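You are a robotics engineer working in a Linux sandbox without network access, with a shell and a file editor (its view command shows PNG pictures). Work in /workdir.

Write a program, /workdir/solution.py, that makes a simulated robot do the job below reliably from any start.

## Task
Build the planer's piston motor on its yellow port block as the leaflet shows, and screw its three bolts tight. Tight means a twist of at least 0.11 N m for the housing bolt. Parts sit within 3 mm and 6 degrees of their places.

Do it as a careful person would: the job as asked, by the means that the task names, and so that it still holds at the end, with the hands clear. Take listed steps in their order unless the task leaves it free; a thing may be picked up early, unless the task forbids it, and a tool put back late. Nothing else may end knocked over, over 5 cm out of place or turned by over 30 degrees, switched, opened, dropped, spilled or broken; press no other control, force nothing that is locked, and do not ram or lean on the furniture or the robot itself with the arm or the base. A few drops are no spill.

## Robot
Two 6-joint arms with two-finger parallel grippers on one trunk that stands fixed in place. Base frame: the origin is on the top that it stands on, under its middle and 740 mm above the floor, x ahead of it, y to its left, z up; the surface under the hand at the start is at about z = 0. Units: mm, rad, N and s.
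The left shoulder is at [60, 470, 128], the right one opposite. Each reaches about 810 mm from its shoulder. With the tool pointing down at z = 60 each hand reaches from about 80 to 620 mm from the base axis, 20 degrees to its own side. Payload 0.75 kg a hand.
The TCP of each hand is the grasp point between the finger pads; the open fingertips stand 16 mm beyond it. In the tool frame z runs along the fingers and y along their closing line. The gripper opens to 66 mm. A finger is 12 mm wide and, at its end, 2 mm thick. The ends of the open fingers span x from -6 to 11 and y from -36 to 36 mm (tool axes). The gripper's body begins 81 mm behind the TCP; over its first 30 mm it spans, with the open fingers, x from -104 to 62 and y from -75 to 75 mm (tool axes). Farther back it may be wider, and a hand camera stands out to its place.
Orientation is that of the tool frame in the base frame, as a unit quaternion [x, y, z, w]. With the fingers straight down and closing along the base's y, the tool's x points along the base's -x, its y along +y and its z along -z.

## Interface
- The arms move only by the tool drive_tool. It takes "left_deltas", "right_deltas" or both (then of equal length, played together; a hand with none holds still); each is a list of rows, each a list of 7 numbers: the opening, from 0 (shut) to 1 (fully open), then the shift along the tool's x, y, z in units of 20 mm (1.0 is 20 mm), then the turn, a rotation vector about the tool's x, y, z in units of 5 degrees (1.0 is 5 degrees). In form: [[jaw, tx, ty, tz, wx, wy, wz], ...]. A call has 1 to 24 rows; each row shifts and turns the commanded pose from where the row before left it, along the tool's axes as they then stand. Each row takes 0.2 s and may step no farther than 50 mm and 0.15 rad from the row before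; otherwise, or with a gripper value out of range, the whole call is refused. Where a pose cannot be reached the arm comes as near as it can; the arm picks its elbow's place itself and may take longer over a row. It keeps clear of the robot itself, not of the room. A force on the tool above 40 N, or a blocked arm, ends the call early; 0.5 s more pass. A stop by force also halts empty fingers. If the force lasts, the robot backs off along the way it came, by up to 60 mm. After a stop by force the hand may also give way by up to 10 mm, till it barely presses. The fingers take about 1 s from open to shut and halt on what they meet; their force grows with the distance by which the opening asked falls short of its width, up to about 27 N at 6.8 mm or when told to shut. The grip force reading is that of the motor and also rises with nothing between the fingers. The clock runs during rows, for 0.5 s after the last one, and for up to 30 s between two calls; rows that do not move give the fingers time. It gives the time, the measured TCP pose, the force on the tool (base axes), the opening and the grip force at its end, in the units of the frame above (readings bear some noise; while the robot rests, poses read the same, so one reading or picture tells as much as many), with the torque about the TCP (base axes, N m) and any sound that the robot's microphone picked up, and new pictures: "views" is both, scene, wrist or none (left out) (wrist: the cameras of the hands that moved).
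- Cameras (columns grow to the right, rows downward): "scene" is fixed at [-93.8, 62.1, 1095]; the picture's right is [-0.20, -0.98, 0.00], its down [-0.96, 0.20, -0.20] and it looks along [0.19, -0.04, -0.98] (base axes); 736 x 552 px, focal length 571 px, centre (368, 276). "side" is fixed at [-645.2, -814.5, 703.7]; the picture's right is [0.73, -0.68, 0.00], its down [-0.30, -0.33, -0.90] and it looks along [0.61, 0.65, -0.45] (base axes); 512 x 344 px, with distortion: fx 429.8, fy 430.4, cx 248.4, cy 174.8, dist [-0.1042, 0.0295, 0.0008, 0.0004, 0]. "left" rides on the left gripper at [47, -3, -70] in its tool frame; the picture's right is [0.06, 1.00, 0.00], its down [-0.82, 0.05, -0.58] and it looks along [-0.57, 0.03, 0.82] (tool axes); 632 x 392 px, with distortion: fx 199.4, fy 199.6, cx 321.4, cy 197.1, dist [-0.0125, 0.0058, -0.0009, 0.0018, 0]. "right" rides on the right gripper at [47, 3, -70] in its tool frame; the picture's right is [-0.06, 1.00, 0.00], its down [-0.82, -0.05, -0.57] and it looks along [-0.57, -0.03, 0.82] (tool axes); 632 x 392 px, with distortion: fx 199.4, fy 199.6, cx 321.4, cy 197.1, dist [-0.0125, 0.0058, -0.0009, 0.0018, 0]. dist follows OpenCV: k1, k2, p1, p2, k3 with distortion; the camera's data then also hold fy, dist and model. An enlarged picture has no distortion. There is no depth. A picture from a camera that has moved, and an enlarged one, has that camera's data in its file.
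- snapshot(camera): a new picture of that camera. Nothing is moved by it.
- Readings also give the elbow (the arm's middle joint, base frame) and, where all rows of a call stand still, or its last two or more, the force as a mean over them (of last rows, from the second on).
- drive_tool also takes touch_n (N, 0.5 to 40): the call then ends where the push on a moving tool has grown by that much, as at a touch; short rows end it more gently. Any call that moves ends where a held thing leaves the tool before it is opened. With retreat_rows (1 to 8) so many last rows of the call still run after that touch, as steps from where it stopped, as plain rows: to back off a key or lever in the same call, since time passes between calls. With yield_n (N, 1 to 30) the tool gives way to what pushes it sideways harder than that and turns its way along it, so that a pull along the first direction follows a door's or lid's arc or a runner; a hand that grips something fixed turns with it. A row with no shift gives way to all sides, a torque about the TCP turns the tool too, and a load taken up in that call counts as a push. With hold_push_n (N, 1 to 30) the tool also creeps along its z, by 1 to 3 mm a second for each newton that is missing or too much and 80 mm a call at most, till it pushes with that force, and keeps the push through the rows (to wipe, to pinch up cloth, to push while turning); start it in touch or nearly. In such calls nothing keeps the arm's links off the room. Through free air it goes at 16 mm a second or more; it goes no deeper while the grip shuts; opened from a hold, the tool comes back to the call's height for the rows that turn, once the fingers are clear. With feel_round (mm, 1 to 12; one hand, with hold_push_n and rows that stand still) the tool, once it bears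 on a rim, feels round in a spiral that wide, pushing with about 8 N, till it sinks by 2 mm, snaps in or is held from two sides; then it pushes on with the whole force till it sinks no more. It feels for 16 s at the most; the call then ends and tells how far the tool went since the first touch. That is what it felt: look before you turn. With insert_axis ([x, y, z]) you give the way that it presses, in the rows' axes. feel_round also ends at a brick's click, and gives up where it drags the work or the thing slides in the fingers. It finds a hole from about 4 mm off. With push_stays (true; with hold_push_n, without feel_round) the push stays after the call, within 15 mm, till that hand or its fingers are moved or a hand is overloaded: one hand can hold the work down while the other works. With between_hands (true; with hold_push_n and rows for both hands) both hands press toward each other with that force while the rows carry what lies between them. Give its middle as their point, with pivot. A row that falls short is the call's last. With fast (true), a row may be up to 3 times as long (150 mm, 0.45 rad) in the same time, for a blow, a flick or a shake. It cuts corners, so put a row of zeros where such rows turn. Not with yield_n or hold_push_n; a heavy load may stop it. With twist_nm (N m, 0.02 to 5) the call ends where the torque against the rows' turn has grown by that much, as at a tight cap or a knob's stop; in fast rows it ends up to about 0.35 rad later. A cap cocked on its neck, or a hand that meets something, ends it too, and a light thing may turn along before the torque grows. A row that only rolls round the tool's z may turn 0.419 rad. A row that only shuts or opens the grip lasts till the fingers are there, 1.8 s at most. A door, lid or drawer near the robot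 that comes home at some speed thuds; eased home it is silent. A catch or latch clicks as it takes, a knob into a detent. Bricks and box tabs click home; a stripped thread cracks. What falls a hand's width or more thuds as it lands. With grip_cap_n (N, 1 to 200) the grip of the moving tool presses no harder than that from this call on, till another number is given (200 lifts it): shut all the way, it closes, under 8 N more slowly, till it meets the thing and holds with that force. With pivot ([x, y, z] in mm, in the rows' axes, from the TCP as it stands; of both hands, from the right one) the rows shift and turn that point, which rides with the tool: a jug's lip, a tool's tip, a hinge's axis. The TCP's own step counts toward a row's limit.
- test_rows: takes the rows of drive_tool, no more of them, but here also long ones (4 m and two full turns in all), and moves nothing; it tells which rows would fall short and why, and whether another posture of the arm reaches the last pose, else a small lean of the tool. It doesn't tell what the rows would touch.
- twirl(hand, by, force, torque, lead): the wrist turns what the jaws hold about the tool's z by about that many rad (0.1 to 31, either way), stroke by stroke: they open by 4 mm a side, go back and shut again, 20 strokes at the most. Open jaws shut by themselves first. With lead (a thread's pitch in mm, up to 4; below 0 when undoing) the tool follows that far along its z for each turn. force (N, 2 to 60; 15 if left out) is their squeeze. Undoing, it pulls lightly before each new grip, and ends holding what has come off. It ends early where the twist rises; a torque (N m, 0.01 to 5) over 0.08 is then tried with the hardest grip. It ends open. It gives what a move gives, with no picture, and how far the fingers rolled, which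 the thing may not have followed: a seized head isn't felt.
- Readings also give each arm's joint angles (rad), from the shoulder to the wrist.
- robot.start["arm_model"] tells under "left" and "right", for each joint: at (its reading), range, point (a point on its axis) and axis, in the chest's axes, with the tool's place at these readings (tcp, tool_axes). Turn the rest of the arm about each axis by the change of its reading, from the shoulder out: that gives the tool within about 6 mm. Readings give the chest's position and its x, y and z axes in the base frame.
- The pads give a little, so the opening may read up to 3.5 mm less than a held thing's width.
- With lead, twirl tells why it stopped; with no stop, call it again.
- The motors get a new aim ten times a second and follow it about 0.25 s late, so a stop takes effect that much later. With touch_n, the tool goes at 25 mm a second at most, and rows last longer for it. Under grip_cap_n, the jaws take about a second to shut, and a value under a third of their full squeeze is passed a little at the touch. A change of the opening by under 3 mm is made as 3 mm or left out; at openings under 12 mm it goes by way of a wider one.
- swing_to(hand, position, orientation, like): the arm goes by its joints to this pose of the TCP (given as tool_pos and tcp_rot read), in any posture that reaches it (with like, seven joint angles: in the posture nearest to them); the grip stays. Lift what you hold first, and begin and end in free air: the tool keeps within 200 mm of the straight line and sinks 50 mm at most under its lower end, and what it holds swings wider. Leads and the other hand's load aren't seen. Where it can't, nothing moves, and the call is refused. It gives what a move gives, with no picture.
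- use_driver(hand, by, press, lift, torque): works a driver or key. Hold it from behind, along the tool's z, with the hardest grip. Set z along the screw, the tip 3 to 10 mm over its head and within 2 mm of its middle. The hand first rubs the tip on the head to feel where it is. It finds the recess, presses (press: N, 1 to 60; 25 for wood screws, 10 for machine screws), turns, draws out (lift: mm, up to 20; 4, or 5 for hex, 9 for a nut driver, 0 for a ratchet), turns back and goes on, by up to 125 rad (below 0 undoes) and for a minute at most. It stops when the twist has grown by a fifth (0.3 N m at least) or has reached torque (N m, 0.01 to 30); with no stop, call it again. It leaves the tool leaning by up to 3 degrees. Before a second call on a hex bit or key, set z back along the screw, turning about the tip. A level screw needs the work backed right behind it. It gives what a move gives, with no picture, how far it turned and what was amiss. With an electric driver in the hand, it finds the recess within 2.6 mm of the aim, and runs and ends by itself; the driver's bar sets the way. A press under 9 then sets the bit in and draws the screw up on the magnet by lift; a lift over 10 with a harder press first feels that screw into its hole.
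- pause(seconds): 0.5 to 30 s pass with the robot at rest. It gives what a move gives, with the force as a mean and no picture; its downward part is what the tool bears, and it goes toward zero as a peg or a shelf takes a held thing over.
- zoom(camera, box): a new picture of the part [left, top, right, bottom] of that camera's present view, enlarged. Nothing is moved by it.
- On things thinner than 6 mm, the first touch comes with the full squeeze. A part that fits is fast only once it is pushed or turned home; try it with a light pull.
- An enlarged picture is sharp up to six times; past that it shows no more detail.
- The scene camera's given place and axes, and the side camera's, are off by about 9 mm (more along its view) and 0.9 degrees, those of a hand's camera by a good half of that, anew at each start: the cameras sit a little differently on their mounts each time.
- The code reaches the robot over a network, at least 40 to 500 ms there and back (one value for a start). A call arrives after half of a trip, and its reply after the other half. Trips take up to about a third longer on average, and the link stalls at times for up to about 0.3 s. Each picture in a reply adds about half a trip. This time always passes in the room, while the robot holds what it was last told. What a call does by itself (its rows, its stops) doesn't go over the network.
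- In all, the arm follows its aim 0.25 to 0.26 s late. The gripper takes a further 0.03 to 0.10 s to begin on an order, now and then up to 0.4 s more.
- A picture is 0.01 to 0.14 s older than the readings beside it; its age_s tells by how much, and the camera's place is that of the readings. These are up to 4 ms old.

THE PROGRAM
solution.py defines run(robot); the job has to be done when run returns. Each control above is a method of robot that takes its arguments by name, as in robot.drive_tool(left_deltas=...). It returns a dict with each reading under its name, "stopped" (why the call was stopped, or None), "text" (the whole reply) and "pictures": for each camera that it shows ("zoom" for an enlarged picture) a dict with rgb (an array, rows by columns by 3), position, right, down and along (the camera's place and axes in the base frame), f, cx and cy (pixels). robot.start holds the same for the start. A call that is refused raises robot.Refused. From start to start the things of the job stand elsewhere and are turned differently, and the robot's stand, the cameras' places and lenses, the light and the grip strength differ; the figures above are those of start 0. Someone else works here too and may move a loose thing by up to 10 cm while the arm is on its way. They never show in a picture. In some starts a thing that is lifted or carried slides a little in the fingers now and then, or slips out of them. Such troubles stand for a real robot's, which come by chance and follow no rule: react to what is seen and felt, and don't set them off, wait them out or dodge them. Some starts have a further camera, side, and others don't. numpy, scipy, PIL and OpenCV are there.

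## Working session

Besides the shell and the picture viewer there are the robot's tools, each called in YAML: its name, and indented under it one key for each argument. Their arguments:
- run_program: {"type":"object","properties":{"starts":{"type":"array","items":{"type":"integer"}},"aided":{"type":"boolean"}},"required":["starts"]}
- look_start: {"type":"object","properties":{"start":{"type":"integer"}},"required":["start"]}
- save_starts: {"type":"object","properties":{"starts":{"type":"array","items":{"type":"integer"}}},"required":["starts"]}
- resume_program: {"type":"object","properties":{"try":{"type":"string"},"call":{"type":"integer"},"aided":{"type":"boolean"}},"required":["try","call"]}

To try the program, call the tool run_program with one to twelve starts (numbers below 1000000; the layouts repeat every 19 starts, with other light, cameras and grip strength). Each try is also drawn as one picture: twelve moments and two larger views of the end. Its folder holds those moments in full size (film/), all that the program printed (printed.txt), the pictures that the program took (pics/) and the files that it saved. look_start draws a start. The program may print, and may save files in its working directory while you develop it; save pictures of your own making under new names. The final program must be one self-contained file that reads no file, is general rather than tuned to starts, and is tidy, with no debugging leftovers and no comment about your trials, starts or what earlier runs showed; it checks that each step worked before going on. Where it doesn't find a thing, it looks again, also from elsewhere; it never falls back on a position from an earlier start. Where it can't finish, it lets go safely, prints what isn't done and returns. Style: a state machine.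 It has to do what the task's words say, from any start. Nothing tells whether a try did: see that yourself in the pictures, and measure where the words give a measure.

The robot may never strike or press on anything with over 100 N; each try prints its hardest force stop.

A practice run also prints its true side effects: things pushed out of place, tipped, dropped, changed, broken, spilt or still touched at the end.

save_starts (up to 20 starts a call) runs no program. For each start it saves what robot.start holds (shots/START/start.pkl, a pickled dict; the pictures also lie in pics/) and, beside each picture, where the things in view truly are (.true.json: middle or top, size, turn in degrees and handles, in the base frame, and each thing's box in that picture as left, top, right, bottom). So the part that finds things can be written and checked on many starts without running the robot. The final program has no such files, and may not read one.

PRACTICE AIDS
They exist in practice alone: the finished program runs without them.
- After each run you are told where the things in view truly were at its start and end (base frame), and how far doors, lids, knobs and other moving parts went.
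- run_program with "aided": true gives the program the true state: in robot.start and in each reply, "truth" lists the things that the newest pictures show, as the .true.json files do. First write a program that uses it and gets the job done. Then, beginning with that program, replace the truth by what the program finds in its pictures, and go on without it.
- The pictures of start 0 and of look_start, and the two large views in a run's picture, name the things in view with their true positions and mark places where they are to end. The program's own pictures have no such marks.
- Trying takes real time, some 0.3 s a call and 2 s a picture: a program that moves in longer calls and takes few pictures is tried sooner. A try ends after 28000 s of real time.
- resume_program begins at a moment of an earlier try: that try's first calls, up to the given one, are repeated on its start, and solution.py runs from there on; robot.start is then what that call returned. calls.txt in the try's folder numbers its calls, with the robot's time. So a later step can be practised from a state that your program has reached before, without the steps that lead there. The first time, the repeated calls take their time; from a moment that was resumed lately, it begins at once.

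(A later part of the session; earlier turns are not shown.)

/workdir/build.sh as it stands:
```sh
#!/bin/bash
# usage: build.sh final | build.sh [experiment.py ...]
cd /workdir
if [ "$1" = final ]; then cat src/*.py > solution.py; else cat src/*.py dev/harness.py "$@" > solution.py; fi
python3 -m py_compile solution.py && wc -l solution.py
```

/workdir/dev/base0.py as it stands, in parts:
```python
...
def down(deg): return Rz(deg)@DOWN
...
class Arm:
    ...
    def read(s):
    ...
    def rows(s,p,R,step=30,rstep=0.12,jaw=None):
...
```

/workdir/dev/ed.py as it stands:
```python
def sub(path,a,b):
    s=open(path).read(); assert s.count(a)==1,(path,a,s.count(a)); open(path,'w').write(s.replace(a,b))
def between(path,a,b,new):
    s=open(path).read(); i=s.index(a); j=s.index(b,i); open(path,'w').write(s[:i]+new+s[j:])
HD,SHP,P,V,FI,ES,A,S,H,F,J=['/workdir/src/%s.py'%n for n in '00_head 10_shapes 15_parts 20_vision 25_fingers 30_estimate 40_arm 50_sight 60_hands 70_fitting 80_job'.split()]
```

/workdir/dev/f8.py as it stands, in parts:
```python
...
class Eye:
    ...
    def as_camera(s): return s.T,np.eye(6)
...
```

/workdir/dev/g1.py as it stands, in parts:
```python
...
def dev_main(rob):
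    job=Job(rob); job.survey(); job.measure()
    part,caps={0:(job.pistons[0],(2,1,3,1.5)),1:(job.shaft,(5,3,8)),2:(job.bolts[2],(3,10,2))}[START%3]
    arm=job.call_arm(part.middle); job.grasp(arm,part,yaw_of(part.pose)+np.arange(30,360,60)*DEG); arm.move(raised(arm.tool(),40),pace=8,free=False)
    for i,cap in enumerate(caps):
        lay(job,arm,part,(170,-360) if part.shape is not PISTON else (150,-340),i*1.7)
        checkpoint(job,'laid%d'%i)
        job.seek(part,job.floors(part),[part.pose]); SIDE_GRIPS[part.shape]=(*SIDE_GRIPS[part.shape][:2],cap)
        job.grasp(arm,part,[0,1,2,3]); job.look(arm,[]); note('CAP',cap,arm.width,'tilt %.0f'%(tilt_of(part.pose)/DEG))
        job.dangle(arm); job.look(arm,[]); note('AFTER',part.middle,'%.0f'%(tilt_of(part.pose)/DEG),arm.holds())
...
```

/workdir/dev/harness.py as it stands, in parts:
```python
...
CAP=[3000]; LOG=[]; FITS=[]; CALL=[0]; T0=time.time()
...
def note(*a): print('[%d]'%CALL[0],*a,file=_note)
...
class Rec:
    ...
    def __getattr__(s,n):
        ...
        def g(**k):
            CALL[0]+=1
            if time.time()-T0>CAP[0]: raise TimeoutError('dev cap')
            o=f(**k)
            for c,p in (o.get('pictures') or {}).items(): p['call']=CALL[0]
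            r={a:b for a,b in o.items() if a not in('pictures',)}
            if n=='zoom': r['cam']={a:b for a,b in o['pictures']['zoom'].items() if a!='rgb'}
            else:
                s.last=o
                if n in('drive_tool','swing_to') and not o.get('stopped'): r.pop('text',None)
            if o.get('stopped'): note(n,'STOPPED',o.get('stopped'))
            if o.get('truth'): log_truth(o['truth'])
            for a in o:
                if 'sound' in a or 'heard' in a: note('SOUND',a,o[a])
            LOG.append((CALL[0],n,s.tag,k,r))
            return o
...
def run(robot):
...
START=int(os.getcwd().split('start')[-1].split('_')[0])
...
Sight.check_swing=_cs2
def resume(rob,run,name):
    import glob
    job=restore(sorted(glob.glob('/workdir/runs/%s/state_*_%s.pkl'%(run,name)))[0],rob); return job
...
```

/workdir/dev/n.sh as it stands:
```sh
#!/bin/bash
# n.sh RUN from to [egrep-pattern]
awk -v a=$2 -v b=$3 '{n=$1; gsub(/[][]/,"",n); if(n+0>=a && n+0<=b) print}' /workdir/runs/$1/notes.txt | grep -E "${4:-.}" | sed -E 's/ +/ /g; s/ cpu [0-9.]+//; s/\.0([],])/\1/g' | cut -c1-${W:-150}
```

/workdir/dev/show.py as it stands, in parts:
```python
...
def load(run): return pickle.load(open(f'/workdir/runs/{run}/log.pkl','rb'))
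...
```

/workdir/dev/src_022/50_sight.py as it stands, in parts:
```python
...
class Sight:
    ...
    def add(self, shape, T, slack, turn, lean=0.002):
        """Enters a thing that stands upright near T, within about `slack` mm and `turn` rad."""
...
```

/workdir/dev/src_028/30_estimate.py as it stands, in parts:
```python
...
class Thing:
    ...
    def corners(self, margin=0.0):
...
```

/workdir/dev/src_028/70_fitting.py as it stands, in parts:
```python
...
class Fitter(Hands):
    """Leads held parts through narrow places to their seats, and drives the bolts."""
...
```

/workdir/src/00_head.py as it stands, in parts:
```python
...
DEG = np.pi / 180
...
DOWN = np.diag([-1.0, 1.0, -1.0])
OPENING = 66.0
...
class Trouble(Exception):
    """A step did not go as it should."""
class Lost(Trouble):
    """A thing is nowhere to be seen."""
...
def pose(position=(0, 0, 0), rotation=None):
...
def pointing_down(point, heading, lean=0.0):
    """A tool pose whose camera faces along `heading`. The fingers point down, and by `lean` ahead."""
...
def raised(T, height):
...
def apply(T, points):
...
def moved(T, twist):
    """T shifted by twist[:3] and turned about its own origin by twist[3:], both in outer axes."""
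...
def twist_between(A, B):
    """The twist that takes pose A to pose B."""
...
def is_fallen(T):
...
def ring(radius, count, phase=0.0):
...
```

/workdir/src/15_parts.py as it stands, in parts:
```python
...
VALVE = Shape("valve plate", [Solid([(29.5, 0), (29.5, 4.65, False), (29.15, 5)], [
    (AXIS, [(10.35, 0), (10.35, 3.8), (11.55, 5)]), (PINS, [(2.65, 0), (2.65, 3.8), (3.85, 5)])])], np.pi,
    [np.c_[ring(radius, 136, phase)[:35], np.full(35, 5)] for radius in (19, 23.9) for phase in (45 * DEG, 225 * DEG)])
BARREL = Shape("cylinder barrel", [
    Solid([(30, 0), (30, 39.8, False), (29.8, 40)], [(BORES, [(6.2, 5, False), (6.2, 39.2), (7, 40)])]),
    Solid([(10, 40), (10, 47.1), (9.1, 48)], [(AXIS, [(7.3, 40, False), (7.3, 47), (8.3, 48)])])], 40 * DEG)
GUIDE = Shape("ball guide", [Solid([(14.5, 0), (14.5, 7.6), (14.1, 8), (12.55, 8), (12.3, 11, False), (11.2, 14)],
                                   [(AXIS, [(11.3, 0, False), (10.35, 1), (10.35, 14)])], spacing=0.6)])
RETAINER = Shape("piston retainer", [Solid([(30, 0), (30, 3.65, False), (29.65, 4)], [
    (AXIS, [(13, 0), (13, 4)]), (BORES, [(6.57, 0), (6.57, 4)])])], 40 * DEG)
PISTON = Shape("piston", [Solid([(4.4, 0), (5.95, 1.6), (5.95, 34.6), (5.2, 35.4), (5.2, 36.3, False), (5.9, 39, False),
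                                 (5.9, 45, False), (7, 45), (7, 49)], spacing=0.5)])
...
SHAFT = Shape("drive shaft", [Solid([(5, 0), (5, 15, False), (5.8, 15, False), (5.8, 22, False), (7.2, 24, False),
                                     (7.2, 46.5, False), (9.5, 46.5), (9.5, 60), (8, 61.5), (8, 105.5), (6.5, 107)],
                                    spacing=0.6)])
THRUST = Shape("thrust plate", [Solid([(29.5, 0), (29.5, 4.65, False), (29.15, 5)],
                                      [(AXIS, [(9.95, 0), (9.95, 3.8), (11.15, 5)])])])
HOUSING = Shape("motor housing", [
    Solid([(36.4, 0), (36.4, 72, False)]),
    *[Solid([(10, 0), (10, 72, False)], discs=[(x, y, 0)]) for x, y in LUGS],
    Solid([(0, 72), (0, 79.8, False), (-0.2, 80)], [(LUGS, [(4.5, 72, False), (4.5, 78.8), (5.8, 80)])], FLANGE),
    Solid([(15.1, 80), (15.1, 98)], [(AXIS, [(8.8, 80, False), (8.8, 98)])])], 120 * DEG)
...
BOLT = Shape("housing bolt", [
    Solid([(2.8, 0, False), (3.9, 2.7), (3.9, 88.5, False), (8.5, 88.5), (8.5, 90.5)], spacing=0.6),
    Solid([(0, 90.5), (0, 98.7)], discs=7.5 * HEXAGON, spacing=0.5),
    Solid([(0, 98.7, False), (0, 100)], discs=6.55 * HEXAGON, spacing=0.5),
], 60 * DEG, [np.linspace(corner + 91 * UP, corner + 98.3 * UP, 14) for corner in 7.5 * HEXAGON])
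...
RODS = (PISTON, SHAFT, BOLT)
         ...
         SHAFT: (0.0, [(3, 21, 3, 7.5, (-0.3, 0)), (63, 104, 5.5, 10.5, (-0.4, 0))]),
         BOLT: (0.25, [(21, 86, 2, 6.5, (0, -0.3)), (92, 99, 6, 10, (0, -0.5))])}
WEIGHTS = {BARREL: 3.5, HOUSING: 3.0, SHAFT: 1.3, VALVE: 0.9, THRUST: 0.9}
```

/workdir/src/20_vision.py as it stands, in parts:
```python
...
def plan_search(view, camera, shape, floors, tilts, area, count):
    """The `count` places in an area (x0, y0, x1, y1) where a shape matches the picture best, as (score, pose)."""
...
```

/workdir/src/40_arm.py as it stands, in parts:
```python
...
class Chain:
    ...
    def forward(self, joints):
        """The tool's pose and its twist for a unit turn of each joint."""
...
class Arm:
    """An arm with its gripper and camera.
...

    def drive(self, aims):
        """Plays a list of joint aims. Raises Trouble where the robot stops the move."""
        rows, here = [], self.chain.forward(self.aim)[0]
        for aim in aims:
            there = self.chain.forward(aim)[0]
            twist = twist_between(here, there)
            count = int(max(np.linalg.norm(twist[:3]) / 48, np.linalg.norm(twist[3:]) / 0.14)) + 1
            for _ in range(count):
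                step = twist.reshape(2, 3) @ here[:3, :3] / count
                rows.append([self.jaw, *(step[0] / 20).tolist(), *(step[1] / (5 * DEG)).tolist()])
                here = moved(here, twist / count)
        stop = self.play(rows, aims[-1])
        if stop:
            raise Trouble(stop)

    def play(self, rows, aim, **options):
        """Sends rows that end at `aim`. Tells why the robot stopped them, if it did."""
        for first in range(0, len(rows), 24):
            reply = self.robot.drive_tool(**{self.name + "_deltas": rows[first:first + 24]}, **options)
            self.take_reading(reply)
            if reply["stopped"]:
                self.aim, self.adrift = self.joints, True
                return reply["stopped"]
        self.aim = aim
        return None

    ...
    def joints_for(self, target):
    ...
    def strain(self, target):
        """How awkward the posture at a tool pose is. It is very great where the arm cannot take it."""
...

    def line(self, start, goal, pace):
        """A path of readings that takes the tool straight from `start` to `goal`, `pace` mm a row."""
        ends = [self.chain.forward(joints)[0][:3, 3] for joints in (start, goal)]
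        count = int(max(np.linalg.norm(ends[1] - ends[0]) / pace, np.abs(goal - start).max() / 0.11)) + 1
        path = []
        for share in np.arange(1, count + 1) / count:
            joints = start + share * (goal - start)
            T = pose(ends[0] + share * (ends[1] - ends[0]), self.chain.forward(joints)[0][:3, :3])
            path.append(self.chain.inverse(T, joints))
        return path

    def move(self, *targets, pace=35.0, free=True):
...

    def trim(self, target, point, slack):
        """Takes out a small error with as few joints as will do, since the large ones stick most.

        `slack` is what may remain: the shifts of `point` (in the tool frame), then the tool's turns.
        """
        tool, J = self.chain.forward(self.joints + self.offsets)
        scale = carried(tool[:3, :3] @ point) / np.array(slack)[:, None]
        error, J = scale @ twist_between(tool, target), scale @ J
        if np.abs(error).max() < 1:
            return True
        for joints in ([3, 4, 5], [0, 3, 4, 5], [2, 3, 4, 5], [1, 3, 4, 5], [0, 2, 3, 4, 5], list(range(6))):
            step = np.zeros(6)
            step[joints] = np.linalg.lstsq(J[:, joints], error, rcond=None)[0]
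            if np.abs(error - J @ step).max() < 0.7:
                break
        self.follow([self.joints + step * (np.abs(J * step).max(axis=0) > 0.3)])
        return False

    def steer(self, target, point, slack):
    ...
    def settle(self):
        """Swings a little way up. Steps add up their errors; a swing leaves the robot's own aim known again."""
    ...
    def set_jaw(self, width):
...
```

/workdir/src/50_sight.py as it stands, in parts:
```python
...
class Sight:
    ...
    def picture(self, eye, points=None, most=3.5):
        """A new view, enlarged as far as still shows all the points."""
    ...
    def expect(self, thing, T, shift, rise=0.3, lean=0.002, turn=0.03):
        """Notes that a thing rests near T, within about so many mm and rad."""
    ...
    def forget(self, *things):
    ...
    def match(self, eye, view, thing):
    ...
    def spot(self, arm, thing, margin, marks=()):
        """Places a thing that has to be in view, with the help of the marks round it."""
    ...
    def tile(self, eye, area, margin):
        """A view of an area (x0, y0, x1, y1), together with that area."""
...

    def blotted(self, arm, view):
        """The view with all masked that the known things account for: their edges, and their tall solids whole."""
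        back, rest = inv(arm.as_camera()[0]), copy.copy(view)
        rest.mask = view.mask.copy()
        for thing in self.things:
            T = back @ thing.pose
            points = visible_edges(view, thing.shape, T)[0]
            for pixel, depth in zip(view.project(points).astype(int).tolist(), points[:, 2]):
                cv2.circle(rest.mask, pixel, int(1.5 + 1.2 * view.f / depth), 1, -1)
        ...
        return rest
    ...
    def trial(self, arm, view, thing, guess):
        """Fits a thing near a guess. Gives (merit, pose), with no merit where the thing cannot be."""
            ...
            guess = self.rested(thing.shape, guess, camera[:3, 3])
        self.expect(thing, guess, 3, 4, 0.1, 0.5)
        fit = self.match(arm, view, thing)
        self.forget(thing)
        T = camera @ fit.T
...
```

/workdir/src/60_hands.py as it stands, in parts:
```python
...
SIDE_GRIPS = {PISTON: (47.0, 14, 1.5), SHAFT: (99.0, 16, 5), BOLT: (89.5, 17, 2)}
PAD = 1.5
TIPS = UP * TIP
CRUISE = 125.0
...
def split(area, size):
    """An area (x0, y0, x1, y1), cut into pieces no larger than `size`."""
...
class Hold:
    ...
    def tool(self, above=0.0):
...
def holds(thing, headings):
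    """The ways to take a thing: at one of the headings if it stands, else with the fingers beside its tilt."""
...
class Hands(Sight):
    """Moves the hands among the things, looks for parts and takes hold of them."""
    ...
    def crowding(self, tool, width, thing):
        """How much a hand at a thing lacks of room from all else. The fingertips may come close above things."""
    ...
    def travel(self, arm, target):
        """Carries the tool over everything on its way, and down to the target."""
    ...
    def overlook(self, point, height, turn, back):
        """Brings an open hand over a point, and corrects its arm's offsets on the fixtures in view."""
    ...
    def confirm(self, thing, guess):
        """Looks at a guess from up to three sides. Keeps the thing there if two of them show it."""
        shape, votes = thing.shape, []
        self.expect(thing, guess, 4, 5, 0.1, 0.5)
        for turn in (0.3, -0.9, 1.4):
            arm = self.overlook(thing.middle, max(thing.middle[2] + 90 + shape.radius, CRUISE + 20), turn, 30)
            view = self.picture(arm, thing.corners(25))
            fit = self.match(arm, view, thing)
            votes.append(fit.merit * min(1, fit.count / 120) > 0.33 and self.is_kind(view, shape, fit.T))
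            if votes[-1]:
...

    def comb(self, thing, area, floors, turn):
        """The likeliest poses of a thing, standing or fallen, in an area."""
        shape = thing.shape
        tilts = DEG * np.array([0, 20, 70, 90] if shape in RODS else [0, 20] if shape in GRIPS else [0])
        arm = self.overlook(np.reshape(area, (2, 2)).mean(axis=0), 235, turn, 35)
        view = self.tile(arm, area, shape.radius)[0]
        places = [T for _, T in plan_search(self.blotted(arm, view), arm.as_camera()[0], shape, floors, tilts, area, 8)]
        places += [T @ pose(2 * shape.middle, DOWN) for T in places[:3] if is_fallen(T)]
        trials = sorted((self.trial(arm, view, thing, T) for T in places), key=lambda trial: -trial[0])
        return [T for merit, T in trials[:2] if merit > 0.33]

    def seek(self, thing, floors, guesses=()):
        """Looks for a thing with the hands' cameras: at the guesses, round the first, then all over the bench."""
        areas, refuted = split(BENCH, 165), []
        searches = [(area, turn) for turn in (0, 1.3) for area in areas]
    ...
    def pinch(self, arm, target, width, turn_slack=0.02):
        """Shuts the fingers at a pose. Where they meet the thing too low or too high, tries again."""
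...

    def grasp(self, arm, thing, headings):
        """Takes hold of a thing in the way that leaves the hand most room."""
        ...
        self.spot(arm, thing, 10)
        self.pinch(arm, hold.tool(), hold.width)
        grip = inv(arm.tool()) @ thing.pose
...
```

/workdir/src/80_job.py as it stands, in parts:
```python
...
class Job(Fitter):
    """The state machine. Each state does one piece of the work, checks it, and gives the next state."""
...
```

```bash
cd /workdir/dev; python3 - <<'E'
from ed import *
sub(P,'BOLT: (0.25,','BOLT: (0.42,')
sub(S,'self.expect(thing, guess, 3, 4, 0.1, 0.5)','self.expect(thing, guess, 3, 1.5 if is_fallen(guess) else 4, 0.1, 0.5)')
between(H,'    def comb(','    def seek(','''    def comb(self, thing, area, floors, turn):
        """The likeliest poses of a thing, standing or fallen, in an area."""
        shape, ranked = thing.shape, []
        arm = self.overlook(np.reshape(area, (2, 2)).mean(axis=0), 235, turn, 35)
        view = self.blotted(arm, self.tile(arm, area, shape.radius)[0])
        places = plan_search(view, arm.as_camera()[0], shape, floors, DEG * np.array(TILTS.get(shape, [0])), area, 5)
        for score, T in places:
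            ends = [T, T @ pose(2 * shape.middle, DOWN)] if is_fallen(T) else [T]
            merit, T = max((self.trial(arm, view, thing, end) for end in ends), key=lambda trial: trial[0])
            if merit:
                ranked.append((merit + score / 12, T))
        return [T for _, T in sorted(ranked, key=lambda entry: -entry[0])[:2]]

''')
sub(H,'PAD = 1.5\n','''# The tilts, in degrees, at which a lost part is looked for.
TILTS = {PISTON: [0, 90], SHAFT: [0, 70, 90], BOLT: [0, 70, 90], VALVE: [0, 20], RETAINER: [0, 20], THRUST: [0, 20],
         GUIDE: [0, 25], BARREL: [0, 15], HOUSING: [0, 10]}
PAD = 1.5
''')
sub(H,'''            fit = self.match(arm, view, thing)
            votes.append''','''            fit = self.match(arm, view, thing)
            votes.append''')
sub(H,'''        shape, votes = thing.shape, []
        self.expect(thing, guess, 4, 5, 0.1, 0.5)
''','''        shape, votes = thing.shape, []
        self.expect(thing, guess, 4, 4, 0.1, 0.5)
''')
sub(H,'''            view = self.picture(arm, thing.corners(25))
            fit = self.match(arm, view, thing)
''','''            view = self.picture(arm, thing.corners(25))
            fit = self.match(arm, self.blotted(arm, view, thing) if is_fallen(guess) else view, thing)
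''')
sub(S,'def blotted(self, arm, view):','def blotted(self, arm, view, but=None):')
sub(S,'''        for thing in self.things:
            T = back @ thing.pose
            points''','''        for thing in set(self.things) - {but}:
            T = back @ thing.pose
            points''')
s=open('g1.py').read()
s=s.replace("(170,-360) if part.shape is not PISTON else (150,-340)","(250,-385)")
s=s.replace("    part,caps=","""    if START==0:
        arm=job.arms[1]
        for p,h in (((150,-390,22),0),((150,-390,22),3),((200,-390,22),0),((41,-348,22),1.5),((50,-30,22),1.5)):
            here=arm.chain.forward(arm.aim)[0]; rows=[]
            for there in (pointing_down((*p[:2],200),h),pointing_down(p,h)):
                st=twist_between(here,there).reshape(2,3)@here[:3,:3]; rows.append([1.0,*(st[0]/20).tolist(),*(st[1]/5/DEG).tolist()]); here=there
            r=rob.r.test_rows(right_deltas=rows); note('TEST',p,h,{k:v for k,v in r.items() if k!='pictures'})
    part,caps=""")
open('g1.py','w').write(s)
E
cd ..; ./build.sh dev/g1.py
```

```text
1983 solution.py
```

run_program:
  starts: [0,1,2]
  aided: true

```text
start 0: the program ran to its end; ended at 232 s after 110 calls; force stops 0; side effects: none; picture: runs/030_start0/film.png
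truly, at the start (base frame, mm): valve plate middle [75.0, 145.0, 16.0], turned -70.0 degrees; cylinder barrel middle [175.0, 179.0, 24.0], turned -86.0 degrees; ball guide middle [295.0, 129.0, 7.0], turned -108.0 degrees; piston retainer middle [75.0, 235.0, 15.0], turned -90.0 degrees; motor piston middle [59.0, -169.0, 29.0], turned -90.0 degrees; motor piston middle [59.0, -215.0, 29.0], turned -90.0 degrees; motor piston middle [59.0, -261.0, 29.0], turned -90.0 degrees; motor piston middle [105.0, -169.0, 29.0], turned -90.0 degrees; motor piston middle [105.0, -215.0, 29.0], turned -90.0 degrees; motor piston middle [105.0, -261.0, 29.0], turned -90.0 degrees; motor piston middle [151.0, -169.0, 29.0], turned -90.0 degrees; motor piston middle [151.0, -215.0, 29.0], turned -90.0 degrees; motor piston middle [151.0, -261.0, 29.0], turned -90.0 degrees; drive shaft middle [250.0, -166.0, 58.0], turned -90.0 degrees; thrust plate middle [75.0, 325.0, 16.0], turned -90.0 degrees; motor housing middle [210.0, 320.0, 49.0], turned -80.0 degrees
truly, at the end (base frame, mm): valve plate middle [75.0, 145.0, 16.0], turned -70.0 degrees; cylinder barrel middle [175.0, 179.0, 24.0], turned -86.0 degrees; ball guide middle [295.0, 129.0, 7.0], turned -108.0 degrees; piston retainer middle [75.0, 235.0, 15.0], turned -90.0 degrees; motor piston middle [59.0, -169.0, 29.0], turned -90.0 degrees; motor piston middle [59.0, -215.0, 29.0], turned -90.0 degrees; motor piston middle [210.0, -397.0, 7.0], turned -86.0 degrees; motor piston middle [105.0, -169.0, 29.0], turned -90.0 degrees; motor piston middle [105.0, -215.0, 29.0], turned -90.0 degrees; motor piston middle [105.0, -261.0, 29.0], turned -90.0 degrees; motor piston middle [151.0, -169.0, 29.0], turned -90.0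 degrees; motor piston middle [151.0, -215.0, 29.0], turned -90.0 degrees; motor piston middle [151.0, -261.0, 29.0], turned -90.0 degrees; drive shaft middle [250.0, -166.0, 58.0], turned -90.0 degrees; thrust plate middle [75.0, 325.0, 16.0], turned -90.0 degrees; motor housing middle [210.0, 320.0, 49.0], turned -80.0 degrees
Traceback (most recent call last):
  File "solution.py", line 1901, in run
    try: dev_main(rob)
         ~~~~~~~~^^^^^
  File "solution.py", line 1981, in dev_main
    job.grasp(arm,part,[0,1,2,3]); job.look(arm,[]); note('CAP',cap,arm.width,'tilt %.0f'%(tilt_of(part.pose)/DEG))
    ~~~~~~~~~^^^^^^^^^^^^^^^^^^^^
  File "solution.py", line 1394, in grasp
    arm.steer(hold.tool(depth + 4), TIPS, [1, 1, 2.5, 0.015, 0.015, 0.02])
    ~~~~~~~~~^^^^^^^^^^^^^^^^^^^^^^^^^^^^^^^^^^^^^^^^^^^^^^^^^^^^^^^^^^^^^
  File "solution.py", line 934, in steer
    raise Trouble("the hand does not get there")
<run_path>.Trouble: the hand does not get there
calls 105 wall 290 cpu 104

start 1: the program ran to its end; ended at 301 s after 147 calls; force stops 0; side effects: none; picture: runs/030_start1/film.png
truly, at the start (base frame, mm): valve plate middle [75.0, 145.0, 16.0], turned -70.0 degrees; cylinder barrel middle [180.0, 167.0, 24.0], turned -102.0 degrees; ball guide middle [262.0, 170.0, 7.0], turned -65.0 degrees; piston retainer middle [75.0, 235.0, 15.0], turned -90.0 degrees; motor piston middle [59.0, -169.0, 29.0], turned -90.0 degrees; motor piston middle [59.0, -215.0, 29.0], turned -90.0 degrees; motor piston middle [59.0, -261.0, 29.0], turned -90.0 degrees; motor piston middle [105.0, -169.0, 29.0], turned -90.0 degrees; motor piston middle [105.0, -215.0, 29.0], turned -90.0 degrees; motor piston middle [105.0, -261.0, 29.0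], turned -90.0 degrees; motor piston middle [151.0, -169.0, 29.0], turned -90.0 degrees; motor piston middle [151.0, -215.0, 29.0], turned -90.0 degrees; motor piston middle [151.0, -261.0, 29.0], turned -90.0 degrees; drive shaft middle [250.0, -166.0, 58.0], turned -90.0 degrees; thrust plate middle [75.0, 325.0, 16.0], turned -90.0 degrees; motor housing middle [226.0, 285.0, 49.0], turned -89.0 degrees
truly, at the end (base frame, mm): valve plate middle [75.0, 145.0, 16.0], turned -70.0 degrees; cylinder barrel middle [180.0, 167.0, 24.0], turned -102.0 degrees; ball guide middle [262.0, 170.0, 7.0], turned -65.0 degrees; piston retainer middle [75.0, 235.0, 15.0], turned -90.0 degrees; motor piston middle [59.0, -169.0, 29.0], turned -90.0 degrees; motor piston middle [59.0, -215.0, 29.0], turned -90.0 degrees; motor piston middle [59.0, -261.0, 29.0], turned -90.0 degrees; motor piston middle [105.0, -169.0, 29.0], turned -90.0 degrees; motor piston middle [105.0, -215.0, 29.0], turned -90.0 degrees; motor piston middle [105.0, -261.0, 29.0], turned -90.0 degrees; motor piston middle [151.0, -169.0, 29.0], turned -90.0 degrees; motor piston middle [151.0, -215.0, 29.0], turned -90.0 degrees; motor piston middle [151.0, -261.0, 29.0], turned -90.0 degrees; drive shaft middle [208.0, -432.0, 10.0], turned 134.0 degrees; thrust plate middle [75.0, 325.0, 16.0], turned -90.0 degrees; motor housing middle [226.0, 285.0, 49.0], turned -89.0 degrees
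Traceback (most recent call last):
  File "solution.py", line 1901, in run
    try: dev_main(rob)
         ~~~~~~~~^^^^^
  File "solution.py", line 1981, in dev_main
    job.grasp(arm,part,[0,1,2,3]); job.look(arm,[]); note('CAP',cap,arm.width,'tilt %.0f'%(tilt_of(part.pose)/DEG))
    ~~~~~~~~~^^^^^^^^^^^^^^^^^^^^
  File "solution.py", line 1394, in grasp
    arm.steer(hold.tool(depth + 4), TIPS, [1, 1, 2.5, 0.015, 0.015, 0.02])
    ~~~~~~~~~^^^^^^^^^^^^^^^^^^^^^^^^^^^^^^^^^^^^^^^^^^^^^^^^^^^^^^^^^^^^^
  File "solution.py", line 934, in steer
    raise Trouble("the hand does not get there")
<run_path>.Trouble: the hand does not get there
calls 147 wall 358 cpu 117

start 2: the program ran to its end; ended at 142 s after 67 calls; force stops 0; side effects: none; picture: runs/030_start2/film.png
truly, at the start (base frame, mm): valve plate middle [75.0, 145.0, 16.0], turned -70.0 degrees; cylinder barrel middle [161.0, 146.0, 24.0], turned -96.0 degrees; ball guide middle [236.0, 163.0, 7.0], turned -112.0 degrees; piston retainer middle [75.0, 235.0, 15.0], turned -90.0 degrees; motor piston middle [59.0, -169.0, 29.0], turned -90.0 degrees; motor piston middle [59.0, -215.0, 29.0], turned -90.0 degrees; motor piston middle [59.0, -261.0, 29.0], turned -90.0 degrees; motor piston middle [105.0, -169.0, 29.0], turned -90.0 degrees; motor piston middle [105.0, -215.0, 29.0], turned -90.0 degrees; motor piston middle [105.0, -261.0, 29.0], turned -90.0 degrees; motor piston middle [151.0, -169.0, 29.0], turned -90.0 degrees; motor piston middle [151.0, -215.0, 29.0], turned -90.0 degrees; motor piston middle [151.0, -261.0, 29.0], turned -90.0 degrees; drive shaft middle [250.0, -166.0, 58.0], turned -90.0 degrees; thrust plate middle [75.0, 325.0, 16.0], turned -90.0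 degrees; motor housing middle [286.0, 265.0, 49.0], turned -102.0 degrees
truly, at the end (base frame, mm): valve plate middle [75.0, 145.0, 16.0], turned -70.0 degrees; cylinder barrel middle [161.0, 146.0, 24.0], turned -96.0 degrees; ball guide middle [236.0, 163.0, 7.0], turned -112.0 degrees; piston retainer middle [75.0, 235.0, 15.0], turned -90.0 degrees; motor piston middle [59.0, -169.0, 29.0], turned -90.0 degrees; motor piston middle [59.0, -215.0, 29.0], turned -90.0 degrees; motor piston middle [59.0, -261.0, 29.0], turned -90.0 degrees; motor piston middle [105.0, -169.0, 29.0], turned -90.0 degrees; motor piston middle [105.0, -215.0, 29.0], turned -90.0 degrees; motor piston middle [105.0, -261.0, 29.0], turned -90.0 degrees; motor piston middle [151.0, -169.0, 29.0], turned -90.0 degrees; motor piston middle [151.0, -215.0, 29.0], turned -90.0 degrees; motor piston middle [151.0, -261.0, 29.0], turned -90.0 degrees; drive shaft middle [250.0, -166.0, 58.0], turned -90.0 degrees; thrust plate middle [75.0, 325.0, 16.0], turned -90.0 degrees; motor housing middle [286.0, 265.0, 49.0], turned -102.0 degrees
Traceback (most recent call last):
  File "solution.py", line 911, in move
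    self.follow(path[1:], free)
    ~~~~~~~~~~~^^^^^^^^^^^^^^^^
  File "solution.py", line 1906, in follow
    q0=self.joints; _follow(self,path,free); J=self.chain.forward(self.joints)[1]; e=self.joints-path[-1]
                    ~~~~~~~^^^^^^^^^^^^^^^^
  File "solution.py", line 879, in follow
    self.drive(aims + [aims[-1]] * 2 + [aims[-1] - heading * play])
    ~~~~~~~~~~^^^^^^^^^^^^^^^^^^^^^^^^^^^^^^^^^^^^^^^^^^^^^^^^^^^^^
  File "solution.py", line 840, in drive
    raise Trouble(stop)
<run_path>.Trouble: stopped in row 6 (right hand): the held thing left the tool; the commanded pose is now the measured one
calls 67 wall 224 cpu 97
```

```bash
cd /workdir; grep TEST runs/030_start0/notes.txt | cut -c1-600; for s in 0 1 2; do echo "== $s"; W=150 dev/n.sh 030_start$s 58 400 'COMB|CONFIRM|SWUNG|CAP|AFTER|STOPPED|truth' | grep -v ", 29\]\|, 58\]\|, 54\]\|, 16\]\|, 24\]\|, 49\]\|, 15\]"| head -42; done
```

```text
[53] TEST (150, -390, 22) 0 {'stopped': None, 'text': "right hand would fall short: row 2 (row 2: the arm would meet the robot's body; short by 80.0 mm and 0.0 rad; no clear posture reaches the last pose from here)", 'right hand would fall short': "row 2 (row 2: the arm would meet the robot's body; short by 80.0 mm and 0.0 rad; no clear posture reaches the last pose from here)", 'truth': [{'name': 'valve plate', 'centre': [75.0, 145.0, 16.0], 'size': [59.0, 59.0, 5.0], 'yaw': -70.0, 'tilt': 0, 'foot_top_z': [13.0, 18.0]}, {'name': 'cylinder barrel', 'centre': [175.0, 179.0, 24.0], 'size': [60.
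[53] TEST (150, -390, 22) 3 {'stopped': None, 'text': "right hand would fall short: row 2 (row 2: the arm would meet the robot's body; short by 78.0 mm and 0.0 rad; no clear posture reaches the last pose from here)", 'right hand would fall short': "row 2 (row 2: the arm would meet the robot's body; short by 78.0 mm and 0.0 rad; no clear posture reaches the last pose from here)", 'truth': [{'name': 'valve plate', 'centre': [75.0, 145.0, 16.0], 'size': [59.0, 59.0, 5.0], 'yaw': -70.0, 'tilt': 0, 'foot_top_z': [13.0, 18.0]}, {'name': 'cylinder barrel', 'centre': [175.0, 179.0, 24.0], 'size': [60.
[53] TEST (200, -390, 22) 0 {'stopped': None, 'text': 'every row is in reach', 'every row is in reach': '', 'truth': [{'name': 'valve plate', 'centre': [75.0, 145.0, 16.0], 'size': [59.0, 59.0, 5.0], 'yaw': -70.0, 'tilt': 0, 'foot_top_z': [13.0, 18.0]}, {'name': 'cylinder barrel', 'centre': [175.0, 179.0, 24.0], 'size': [60.0, 60.0, 48.0], 'yaw': -86.0, 'tilt': 0, 'foot_top_z': [0.0, 48.0]}, {'name': 'ball guide', 'centre': [295.0, 129.0, 7.0], 'size': [29.0, 29.0, 14.0], 'yaw': -108.0, 'tilt': 0, 'foot_top_z': [0.0, 14.0]}, {'name': 'piston retainer', 'centre': [75.0, 235.0, 15.0], 'size': [6
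[53] TEST (41, -348, 22) 1.5 {'stopped': None, 'text': "right hand would fall short: row 2 (row 2: the arm would meet the robot's body; short by 38.0 mm and 0.0 rad; no clear posture reaches the last pose from here; it does with the tool turned by [-0.262, 0.017, 0.0] rad about the base axes)", 'right hand would fall short': "row 2 (row 2: the arm would meet the robot's body; short by 38.0 mm and 0.0 rad; no clear posture reaches the last pose from here; it does with the tool turned by [-0.262, 0.017, 0.0] rad about the base axes)", 'truth': [{'name': 'valve plate', 'centre': [75.0, 145.0, 16.
[53] TEST (50, -30, 22) 1.5 {'stopped': None, 'text': "right hand would fall short: row 2 (row 2: the arm would meet the robot's body; short by 128.0 mm and 0.0 rad; no clear posture reaches the last pose from here)", 'right hand would fall short': "row 2 (row 2: the arm would meet the robot's body; short by 128.0 mm and 0.0 rad; no clear posture reaches the last pose from here)", 'truth': [{'name': 'valve plate', 'centre': [75.0, 145.0, 16.0], 'size': [59.0, 59.0, 5.0], 'yaw': -70.0, 'tilt': 0, 'foot_top_z': [13.0, 18.0]}, {'name': 'cylinder barrel', 'centre': [175.0, 179.0, 24.0], 'size': [6
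== 0
[68] truth motor piston [[60, -261, 68], -90, 2]
[69] truth motor piston [[237, -388, 60], -158, 19]
[70] truth motor piston [[237, -389, 35], -157, 19]
[71] truth motor piston [[210, -397, 7], -86, 89]
[81] CONFIRM piston False [ 250. -385. 24.5] 0 -> [ 250. -385. 24.5] 0
[85] COMB [ 150. -485. 350. -285.] 0 [[215, -396, 7], [202, -418, 6]]
[93] CONFIRM piston True [ 215.48 -396.22 6.6 ] 86 -> [ 216.21 -395.66 4.49] 91
== 1
[67] truth drive shaft [[250, -165, 98], -90, 0]
[68] truth drive shaft [[256, -400, 65], -89, 17]
[69] truth drive shaft [[257, -400, 65], -89, 17]
[70] truth drive shaft [[246, -446, 10], -4, 92]
[80] CONFIRM drive shaft False [ 250. -385. 53.5] 0 -> [ 250. -385. 53.5] 0
[84] COMB [ 150. -485. 350. -285.] 0 [[237, -449, 9], [294, -294, 25]]
[92] CONFIRM drive shaft True [ 237.01 -448.55 8.67] 87 -> [ 241.54 -449.26 6.9 ] 88
[103] CAP 5 15.0 tilt 90
[105] truth drive shaft [[240, -485, 71], -87, 11]
[108] SWUNG drive shaft tilt 11 [ 235.17 -488.46 70.08] w 15.0 pivot [ -2.66 1.43 101.8 ]
[109] AFTER [ 235.29 -488.11 68.94] 11 True
[110] truth drive shaft [[241, -414, 180], -138, 17]
[111] truth drive shaft [[241, -394, 66], -153, 17]
[112] truth drive shaft [[208, -432, 10], 134, 92]
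[122] CONFIRM drive shaft False [ 250. -385. 53.5] 0 -> [ 250. -385. 53.5] 0
[126] COMB [ 150. -485. 350. -285.] 0 [[205, -434, 7], [294, -294, 25]]
[134] CONFIRM drive shaft True [ 205.05 -433.62 6.57] 91 -> [ 205.53 -434.2 7. ] 91
== 2
[67] drive_tool STOPPED stopped in row 6 (right hand): the held thing left the tool; the commanded pose is now the measured one
```

```bash
cd /workdir/dev; python3 - <<'E'
from ed import *
between(A,'    def drive(self','    def play(','''    def rows(self, aims, longest=1.0):
        """The rows that lead through a list of joint aims. Each is at most `longest` times the usual limit."""
        rows, here = [], self.chain.forward(self.aim)[0]
        for aim in aims:
            twist = twist_between(here, self.chain.forward(aim)[0])
            count = int(max(np.linalg.norm(twist[:3]) / 48, np.linalg.norm(twist[3:]) / 0.14) / longest) + 1
            for _ in range(count):
                step = twist.reshape(2, 3) @ here[:3, :3] / count
                rows.append([self.jaw, *(step[0] / 20).tolist(), *(step[1] / (5 * DEG)).tolist()])
                here = moved(here, twist / count)
        return rows

    def drive(self, aims):
        """Plays a list of joint aims. Raises Trouble where the robot stops the move."""
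        stop = self.play(self.rows(aims), aims[-1])
        if stop:
            raise Trouble(stop)

''')
sub(A,'''    def line(self, start''','''    def clears_body(self, target):
        """Whether the tool can come down to a pose without the arm meeting the robot's own body."""
        above = self.joints_for(raised(target, 150))
        aims = [*np.linspace(self.aim, above, 7)[1:], self.joints_for(raised(target, -3))]
        return "robot's body" not in self.robot.test_rows(**{self.name + "_deltas": self.rows(aims, 20)})["text"]

    def line(self, start''')
sub(A,'''    def trim(self''','''    def lower(self, target, pace, stage):
        """Goes down in stages. Short ones keep the hand from pressing hard on what it may meet."""
        drop = abs(self.tool()[2, 3] - target[2, 3])
        for height in np.linspace(drop, 0, int(drop / stage) + 2)[1:]:
            self.move(raised(target, height), pace=pace)
            if self.tool()[2, 3] > target[2, 3] + height + 9:
                raise Trouble("the hand is held up")

    def trim(self''')
between(H,'    def grasp(','        self.pinch(arm, hold.tool(), hold.width)','''    def best_hold(self, arm, thing, headings):
        """The way to take a thing that leaves the hand most room, and how awkward it is."""
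        ways = [(hold.awkwardness + self.crowding(hold.tool(), hold.opening, thing) + arm.strain(hold.tool()), hold)
                for hold in holds(thing, headings)]
        ways = sorted((way for way in ways if way[0] < 1500), key=lambda way: way[0])
        for cost, hold in ways:
            if arm.clears_body(hold.tool()):
                return hold, cost
        raise Trouble("the %s cannot be taken as it lies" % thing.shape.name)

    def grasp(self, arm, thing, headings):
        """Takes hold of a thing, looking at it three times on the way down."""
        hold, cost = self.best_hold(arm, thing, headings)
        stage = 13 if cost > 40 or is_fallen(thing.pose) else 100
        tips = apply(hold.tool(), TIPS)[2]
        depth = apply(thing.pose, thing.shape.skin)[:, 2].max() - tips
        arm.jaw = hold.opening / OPENING
        self.travel(arm, hold.tool(max(depth + 45, CRUISE - tips)))
        self.spot(arm, thing, 35, [thing.rack] if thing.rack else [])
        arm.lower(hold.tool(depth + 9), 15, stage)
        self.spot(arm, thing, 12)
        arm.steer(hold.tool(depth + 4), TIPS, [1, 1, 2.5, 0.015, 0.015, 0.02])
        arm.lower(hold.tool(1), 8, stage)
        self.spot(arm, thing, 10)
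''')
s=open('harness.py').read()
s=s.replace("def resume(rob","""_bh=Hands.best_hold
def _bh2(self,arm,thing,headings):
    c=CALL[0]; h,cost=_bh(self,arm,thing,headings); note('HOLD',thing.shape.name,'cost %.0f crowd %.0f'%(cost,self.crowding(h.tool(),h.opening,thing)),'head %.0f lean %.0f'%(h.heading/DEG,h.lean/DEG),h.tool()[:3,3],'tests',CALL[0]-c); return h,cost
Hands.best_hold=_bh2
def resume(rob""")
s=s.replace("            CALL[0]+=1\n","            CALL[0]+=1\n            if n=='test_rows': return f(**k)\n")
open('harness.py','w').write(s)
E
cat > drop.py <<'E'
# ---- rehearsal: open the fingers in the carry, to practise the recovery
RNG=np.random.default_rng(START*7+SALT); DONE=set(); ARMED=[None]; SINCE=[None]
def wants(job,part):
    kind=PLAN[START%len(PLAN)]; n=part.shape.name.split()[-1]
    return id(part) not in DONE and RNG.random()<kind.get(n,0)
_insert=Fitter.insert
def insert(self,step):
    w=wants(self,step.part); DONE.add(id(step.part)); arm=self.arm
    if w and step.part.shape in RODS and RNG.random()<0.55:
        d=ring(RNG.uniform(5,14),1,RNG.uniform(0,6.28))[0]; arm.move(pose((*d,0))@arm.tool(),free=False)
        arm.set_jaw(arm.held_width+10); arm.set_jaw(0); note('DROPPED',step.part.shape.name,'row lift',arm.tool()[:3,3]); raise Trouble('rehearsed drop')
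    if w: ARMED[0]=step.part
    _insert(self,step)
Fitter.insert=insert
_play=Arm.play
def play(self,rows,aim,**o):
    if ARMED[0] is not None and self.load is ARMED[0] and len(rows)>6:
        ARMED[0]=None; k=int(RNG.integers(1,max(2,int(0.7*(len(rows)-4)))))
        w=min(1.0,(self.held_width+8)/OPENING)
        _play(self,rows[:k]+[[w,*r[1:]] for r in rows[k:k+2]],aim); self.jaw=0.0
        _play(self,[[0.0,0,0,0,0,0,0]],aim); self.aim=self.joints; self.settle()
        note('DROPPED',self.load.shape.name,'row',k,'of',len(rows),self.tool()[:3,3]); return 'rehearsed drop'
    return _play(self,rows,aim,**o)
Arm.play=play
_after=Job.after_trouble
def after_trouble(self,state,trouble):
    r=_after(self,state,trouble)
    return self.give_up if r==self.recover and self.step.troubles>4 else r
Job.after_trouble=after_trouble
_comb3=Hands.comb; NC=[0]
def comb(self,*a):
    NC[0]+=1
    if NC[0]>7: NC[0]=0; raise Lost('dev: search cut')
    return _comb3(self,*a)
Hands.comb=comb
_seek=Hands.seek
def seek(self,*a): NC[0]=0; return _seek(self,*a)
Hands.seek=seek
_give_up=Job.give_up
def give_up(self):
    note('FAILED',self.step.part.shape.name,len(self.steps))
    _give_up(self)
    if self.steps and self.step.part.shape in(PISTON,BOLT):
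        st=self.steps.pop(0); self.forget(st.part); self.arm.load=None
        if st in self.untightened: self.untightened.remove(st)
        if st.part.shape is PISTON and self.steps[0].part is self.shaft: self.forget(self.plates[1],*self.pistons); self.expect(self.rotor,self.plates[1].pose,0.5,0.5)
        if self.steps: return self.fetch
    return self.finish
give_up.__name__='give_up'; Job.give_up=give_up
_check=Job.check
def check(self):
    r=_check(self)
    return self.finish if self.steps and self.steps[0].part.shape.name.split()[-1]==PLAN[START%len(PLAN)].get('stop') else r
check.__name__='check'; Job.check=check
def dev_main(rob):
    job=Job(rob)
    if NOTIGHT: job.tighten=job.finish
    job.run(job.survey)
E
cat > p1.py <<'E'
SALT=2; NOTIGHT=True; CAP[0]=2400
PLAN=[dict(piston=0.8,shaft=1,stop='plate')]
E
sed -i "s/stop='plate')/stop='none')/; s/CAP\[0\]=2400/CAP[0]=1900/" p1.py; cd ..; ./build.sh dev/p1.py dev/drop.py
```

```text
2049 solution.py
```

run_program:
  starts: [0,1]
  aided: true

```text
start 0: the program ran to its end; ended at 1695 s after 890 calls; force stops 0; side effects: motor piston is still touched; picture: runs/031_start0/film.png
truly, at the start (base frame, mm): valve plate middle [75.0, 145.0, 16.0], turned -70.0 degrees; cylinder barrel middle [175.0, 179.0, 24.0], turned -86.0 degrees; ball guide middle [295.0, 129.0, 7.0], turned -108.0 degrees; piston retainer middle [75.0, 235.0, 15.0], turned -90.0 degrees; motor piston middle [59.0, -169.0, 29.0], turned -90.0 degrees; motor piston middle [59.0, -215.0, 29.0], turned -90.0 degrees; motor piston middle [59.0, -261.0, 29.0], turned -90.0 degrees; motor piston middle [105.0, -169.0, 29.0], turned -90.0 degrees; motor piston middle [105.0, -215.0, 29.0], turned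 -90.0 degrees; motor piston middle [105.0, -261.0, 29.0], turned -90.0 degrees; motor piston middle [151.0, -169.0, 29.0], turned -90.0 degrees; motor piston middle [151.0, -215.0, 29.0], turned -90.0 degrees; motor piston middle [151.0, -261.0, 29.0], turned -90.0 degrees; drive shaft middle [250.0, -166.0, 58.0], turned -90.0 degrees; thrust plate middle [75.0, 325.0, 16.0], turned -90.0 degrees; motor housing middle [210.0, 320.0, 49.0], turned -80.0 degrees
truly, at the end (base frame, mm): valve plate middle [210.0, 0.0, 51.0], turned -91.0 degrees; cylinder barrel middle [210.0, 0.0, 77.0], turned -74.0 degrees; ball guide middle [210.0, 1.0, 100.0], turned -66.0 degrees; piston retainer middle [210.0, 1.0, 104.0], turned -76.0 degrees; motor piston middle [213.0, 22.0, 116.0], turned 60.0 degrees; motor piston middle [222.0, 18.0, 85.0], turned -91.0 degrees; motor piston middle [237.0, -120.0, 7.0], turned 127.0 degrees; motor piston middle [101.0, -63.0, 7.0], turned -78.0 degrees; motor piston middle [115.0, -229.0, 24.0], turned -143.0 degrees; motor piston middle [96.0, -248.0, 24.0], turned -148.0 degrees; motor piston middle [229.0, -9.0, 85.0], turned -81.0 degrees; motor piston middle [217.0, -107.0, 7.0], turned 127.0 degrees; motor piston middle [196.0, -173.0, 7.0], turned -90.0 degrees; drive shaft middle [248.0, -170.0, 57.0], turned -87.0 degrees; thrust plate middle [75.0, 325.0, 16.0], turned -90.0 degrees; motor housing middle [210.0, 320.0, 49.0], turned -80.0 degrees
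Trouble: rehearsed drop
Trouble: rehearsed drop
Trouble: rehearsed drop
Trouble: rehearsed drop
Trouble: rehearsed drop
Trouble: rehearsed drop
Trouble: rehearsed drop
Trouble: dev: search cut
Trouble: rehearsed drop
Trouble: rehearsed drop
Trouble: the hand is held up
Trouble: the piston is held up
Traceback (most recent call last):
  File "solution.py", line 1497, in watch
    if not self.look(self.arm, step.marks, step.marks[1:]):
           ~~~~~~~~~^^^^^^^^^^^^^^^^^^^^^^^^^^^^^^^^^^^^^^
  File "solution.py", line 1081, in look
    view = self.picture(arm, np.vstack([thing.corners(margin) for thing in focus]))
  File "solution.py", line 1017, in picture
    view = View(self.robot.zoom(camera=eye.name, box=box)["pictures"]["zoom"])
                ~~~~~~~~~~~~~~~^^^^^^^^^^^^^^^^^^^^^^^^^^
  File "solution.py", line 1879, in g
    if time.time()-T0>CAP[0]: raise TimeoutError('dev cap')
                              ^^^^^^^^^^^^^^^^^^^^^^^^^^^^^
TimeoutError: dev cap
calls 891 wall 1905 cpu 259

start 1: the program ran to its end; ended at 1666 s after 945 calls; force stops 0; side effects: none; picture: runs/031_start1/film.png
truly, at the start (base frame, mm): valve plate middle [75.0, 145.0, 16.0], turned -70.0 degrees; cylinder barrel middle [180.0, 167.0, 24.0], turned -102.0 degrees; ball guide middle [262.0, 170.0, 7.0], turned -65.0 degrees; piston retainer middle [75.0, 235.0, 15.0], turned -90.0 degrees; motor piston middle [59.0, -169.0, 29.0], turned -90.0 degrees; motor piston middle [59.0, -215.0, 29.0], turned -90.0 degrees; motor piston middle [59.0, -261.0, 29.0], turned -90.0 degrees; motor piston middle [105.0, -169.0, 29.0], turned -90.0 degrees; motor piston middle [105.0, -215.0, 29.0], turned -90.0 degrees; motor piston middle [105.0, -261.0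, 29.0], turned -90.0 degrees; motor piston middle [151.0, -169.0, 29.0], turned -90.0 degrees; motor piston middle [151.0, -215.0, 29.0], turned -90.0 degrees; motor piston middle [151.0, -261.0, 29.0], turned -90.0 degrees; drive shaft middle [250.0, -166.0, 58.0], turned -90.0 degrees; thrust plate middle [75.0, 325.0, 16.0], turned -90.0 degrees; motor housing middle [226.0, 285.0, 49.0], turned -89.0 degrees
truly, at the end (base frame, mm): valve plate middle [210.0, 0.0, 51.0], turned 90.0 degrees; cylinder barrel middle [210.0, 0.0, 77.0], turned -91.0 degrees; ball guide middle [210.0, -1.0, 100.0], turned -36.0 degrees; piston retainer middle [210.0, 0.0, 103.0], turned -91.0 degrees; motor piston middle [169.0, 147.0, 7.0], turned -175.0 degrees; motor piston middle [227.0, 13.0, 85.0], turned -129.0 degrees; motor piston middle [231.0, 0.0, 85.0], turned -56.0 degrees; motor piston middle [102.0, -159.0, 43.0], turned -99.0 degrees; motor piston middle [190.0, 7.0, 85.0], turned -99.0 degrees; motor piston middle [199.0, -102.0, 12.0], turned 174.0 degrees; motor piston middle [227.0, -15.0, 85.0], turned -96.0 degrees; motor piston middle [214.0, -22.0, 85.0], turned -91.0 degrees; motor piston middle [163.0, -263.0, 43.0], turned -88.0 degrees; drive shaft middle [297.0, -62.0, 10.0], turned 5.0 degrees; thrust plate middle [75.0, 325.0, 16.0], turned -90.0 degrees; motor housing middle [226.0, 285.0, 49.0], turned -89.0 degrees
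Trouble: stopped in row 14 (left hand): the held thing left the tool; the commanded pose is now the measured one
Trouble: rehearsed drop
Trouble: rehearsed drop
Trouble: rehearsed drop
Trouble: rehearsed drop
Trouble: dev: search cut
Trouble: stopped in row 7 (right hand): the held thing left the tool; the commanded pose is now the measured one
Trouble: rehearsed drop
Trouble: dev: search cut
Trouble: the piston is held up
Trouble: the piston is held up
Trouble: the piston is held up
Trouble: the place for the piston is not seen
Trouble: the place for the piston is not seen
Trouble: rehearsed drop
Traceback (most recent call last):
  File "solution.py", line 1088, in spot
    if thing not in self.look(arm, [*marks, thing], [thing], margin):
                    ~~~~~~~~~^^^^^^^^^^^^^^^^^^^^^^^^^^^^^^^^^^^^^^^
  File "solution.py", line 1081, in look
    view = self.picture(arm, np.vstack([thing.corners(margin) for thing in focus]))
  File "solution.py", line 1017, in picture
    view = View(self.robot.zoom(camera=eye.name, box=box)["pictures"]["zoom"])
                ~~~~~~~~~~~~~~~^^^^^^^^^^^^^^^^^^^^^^^^^^
  File "solution.py", line 1879, in g
    if time.time()-T0>CAP[0]: raise TimeoutError('dev cap')
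                              ^^^^^^^^^^^^^^^^^^^^^^^^^^^^^
TimeoutError: dev cap
calls 946 wall 1901 cpu 308
```

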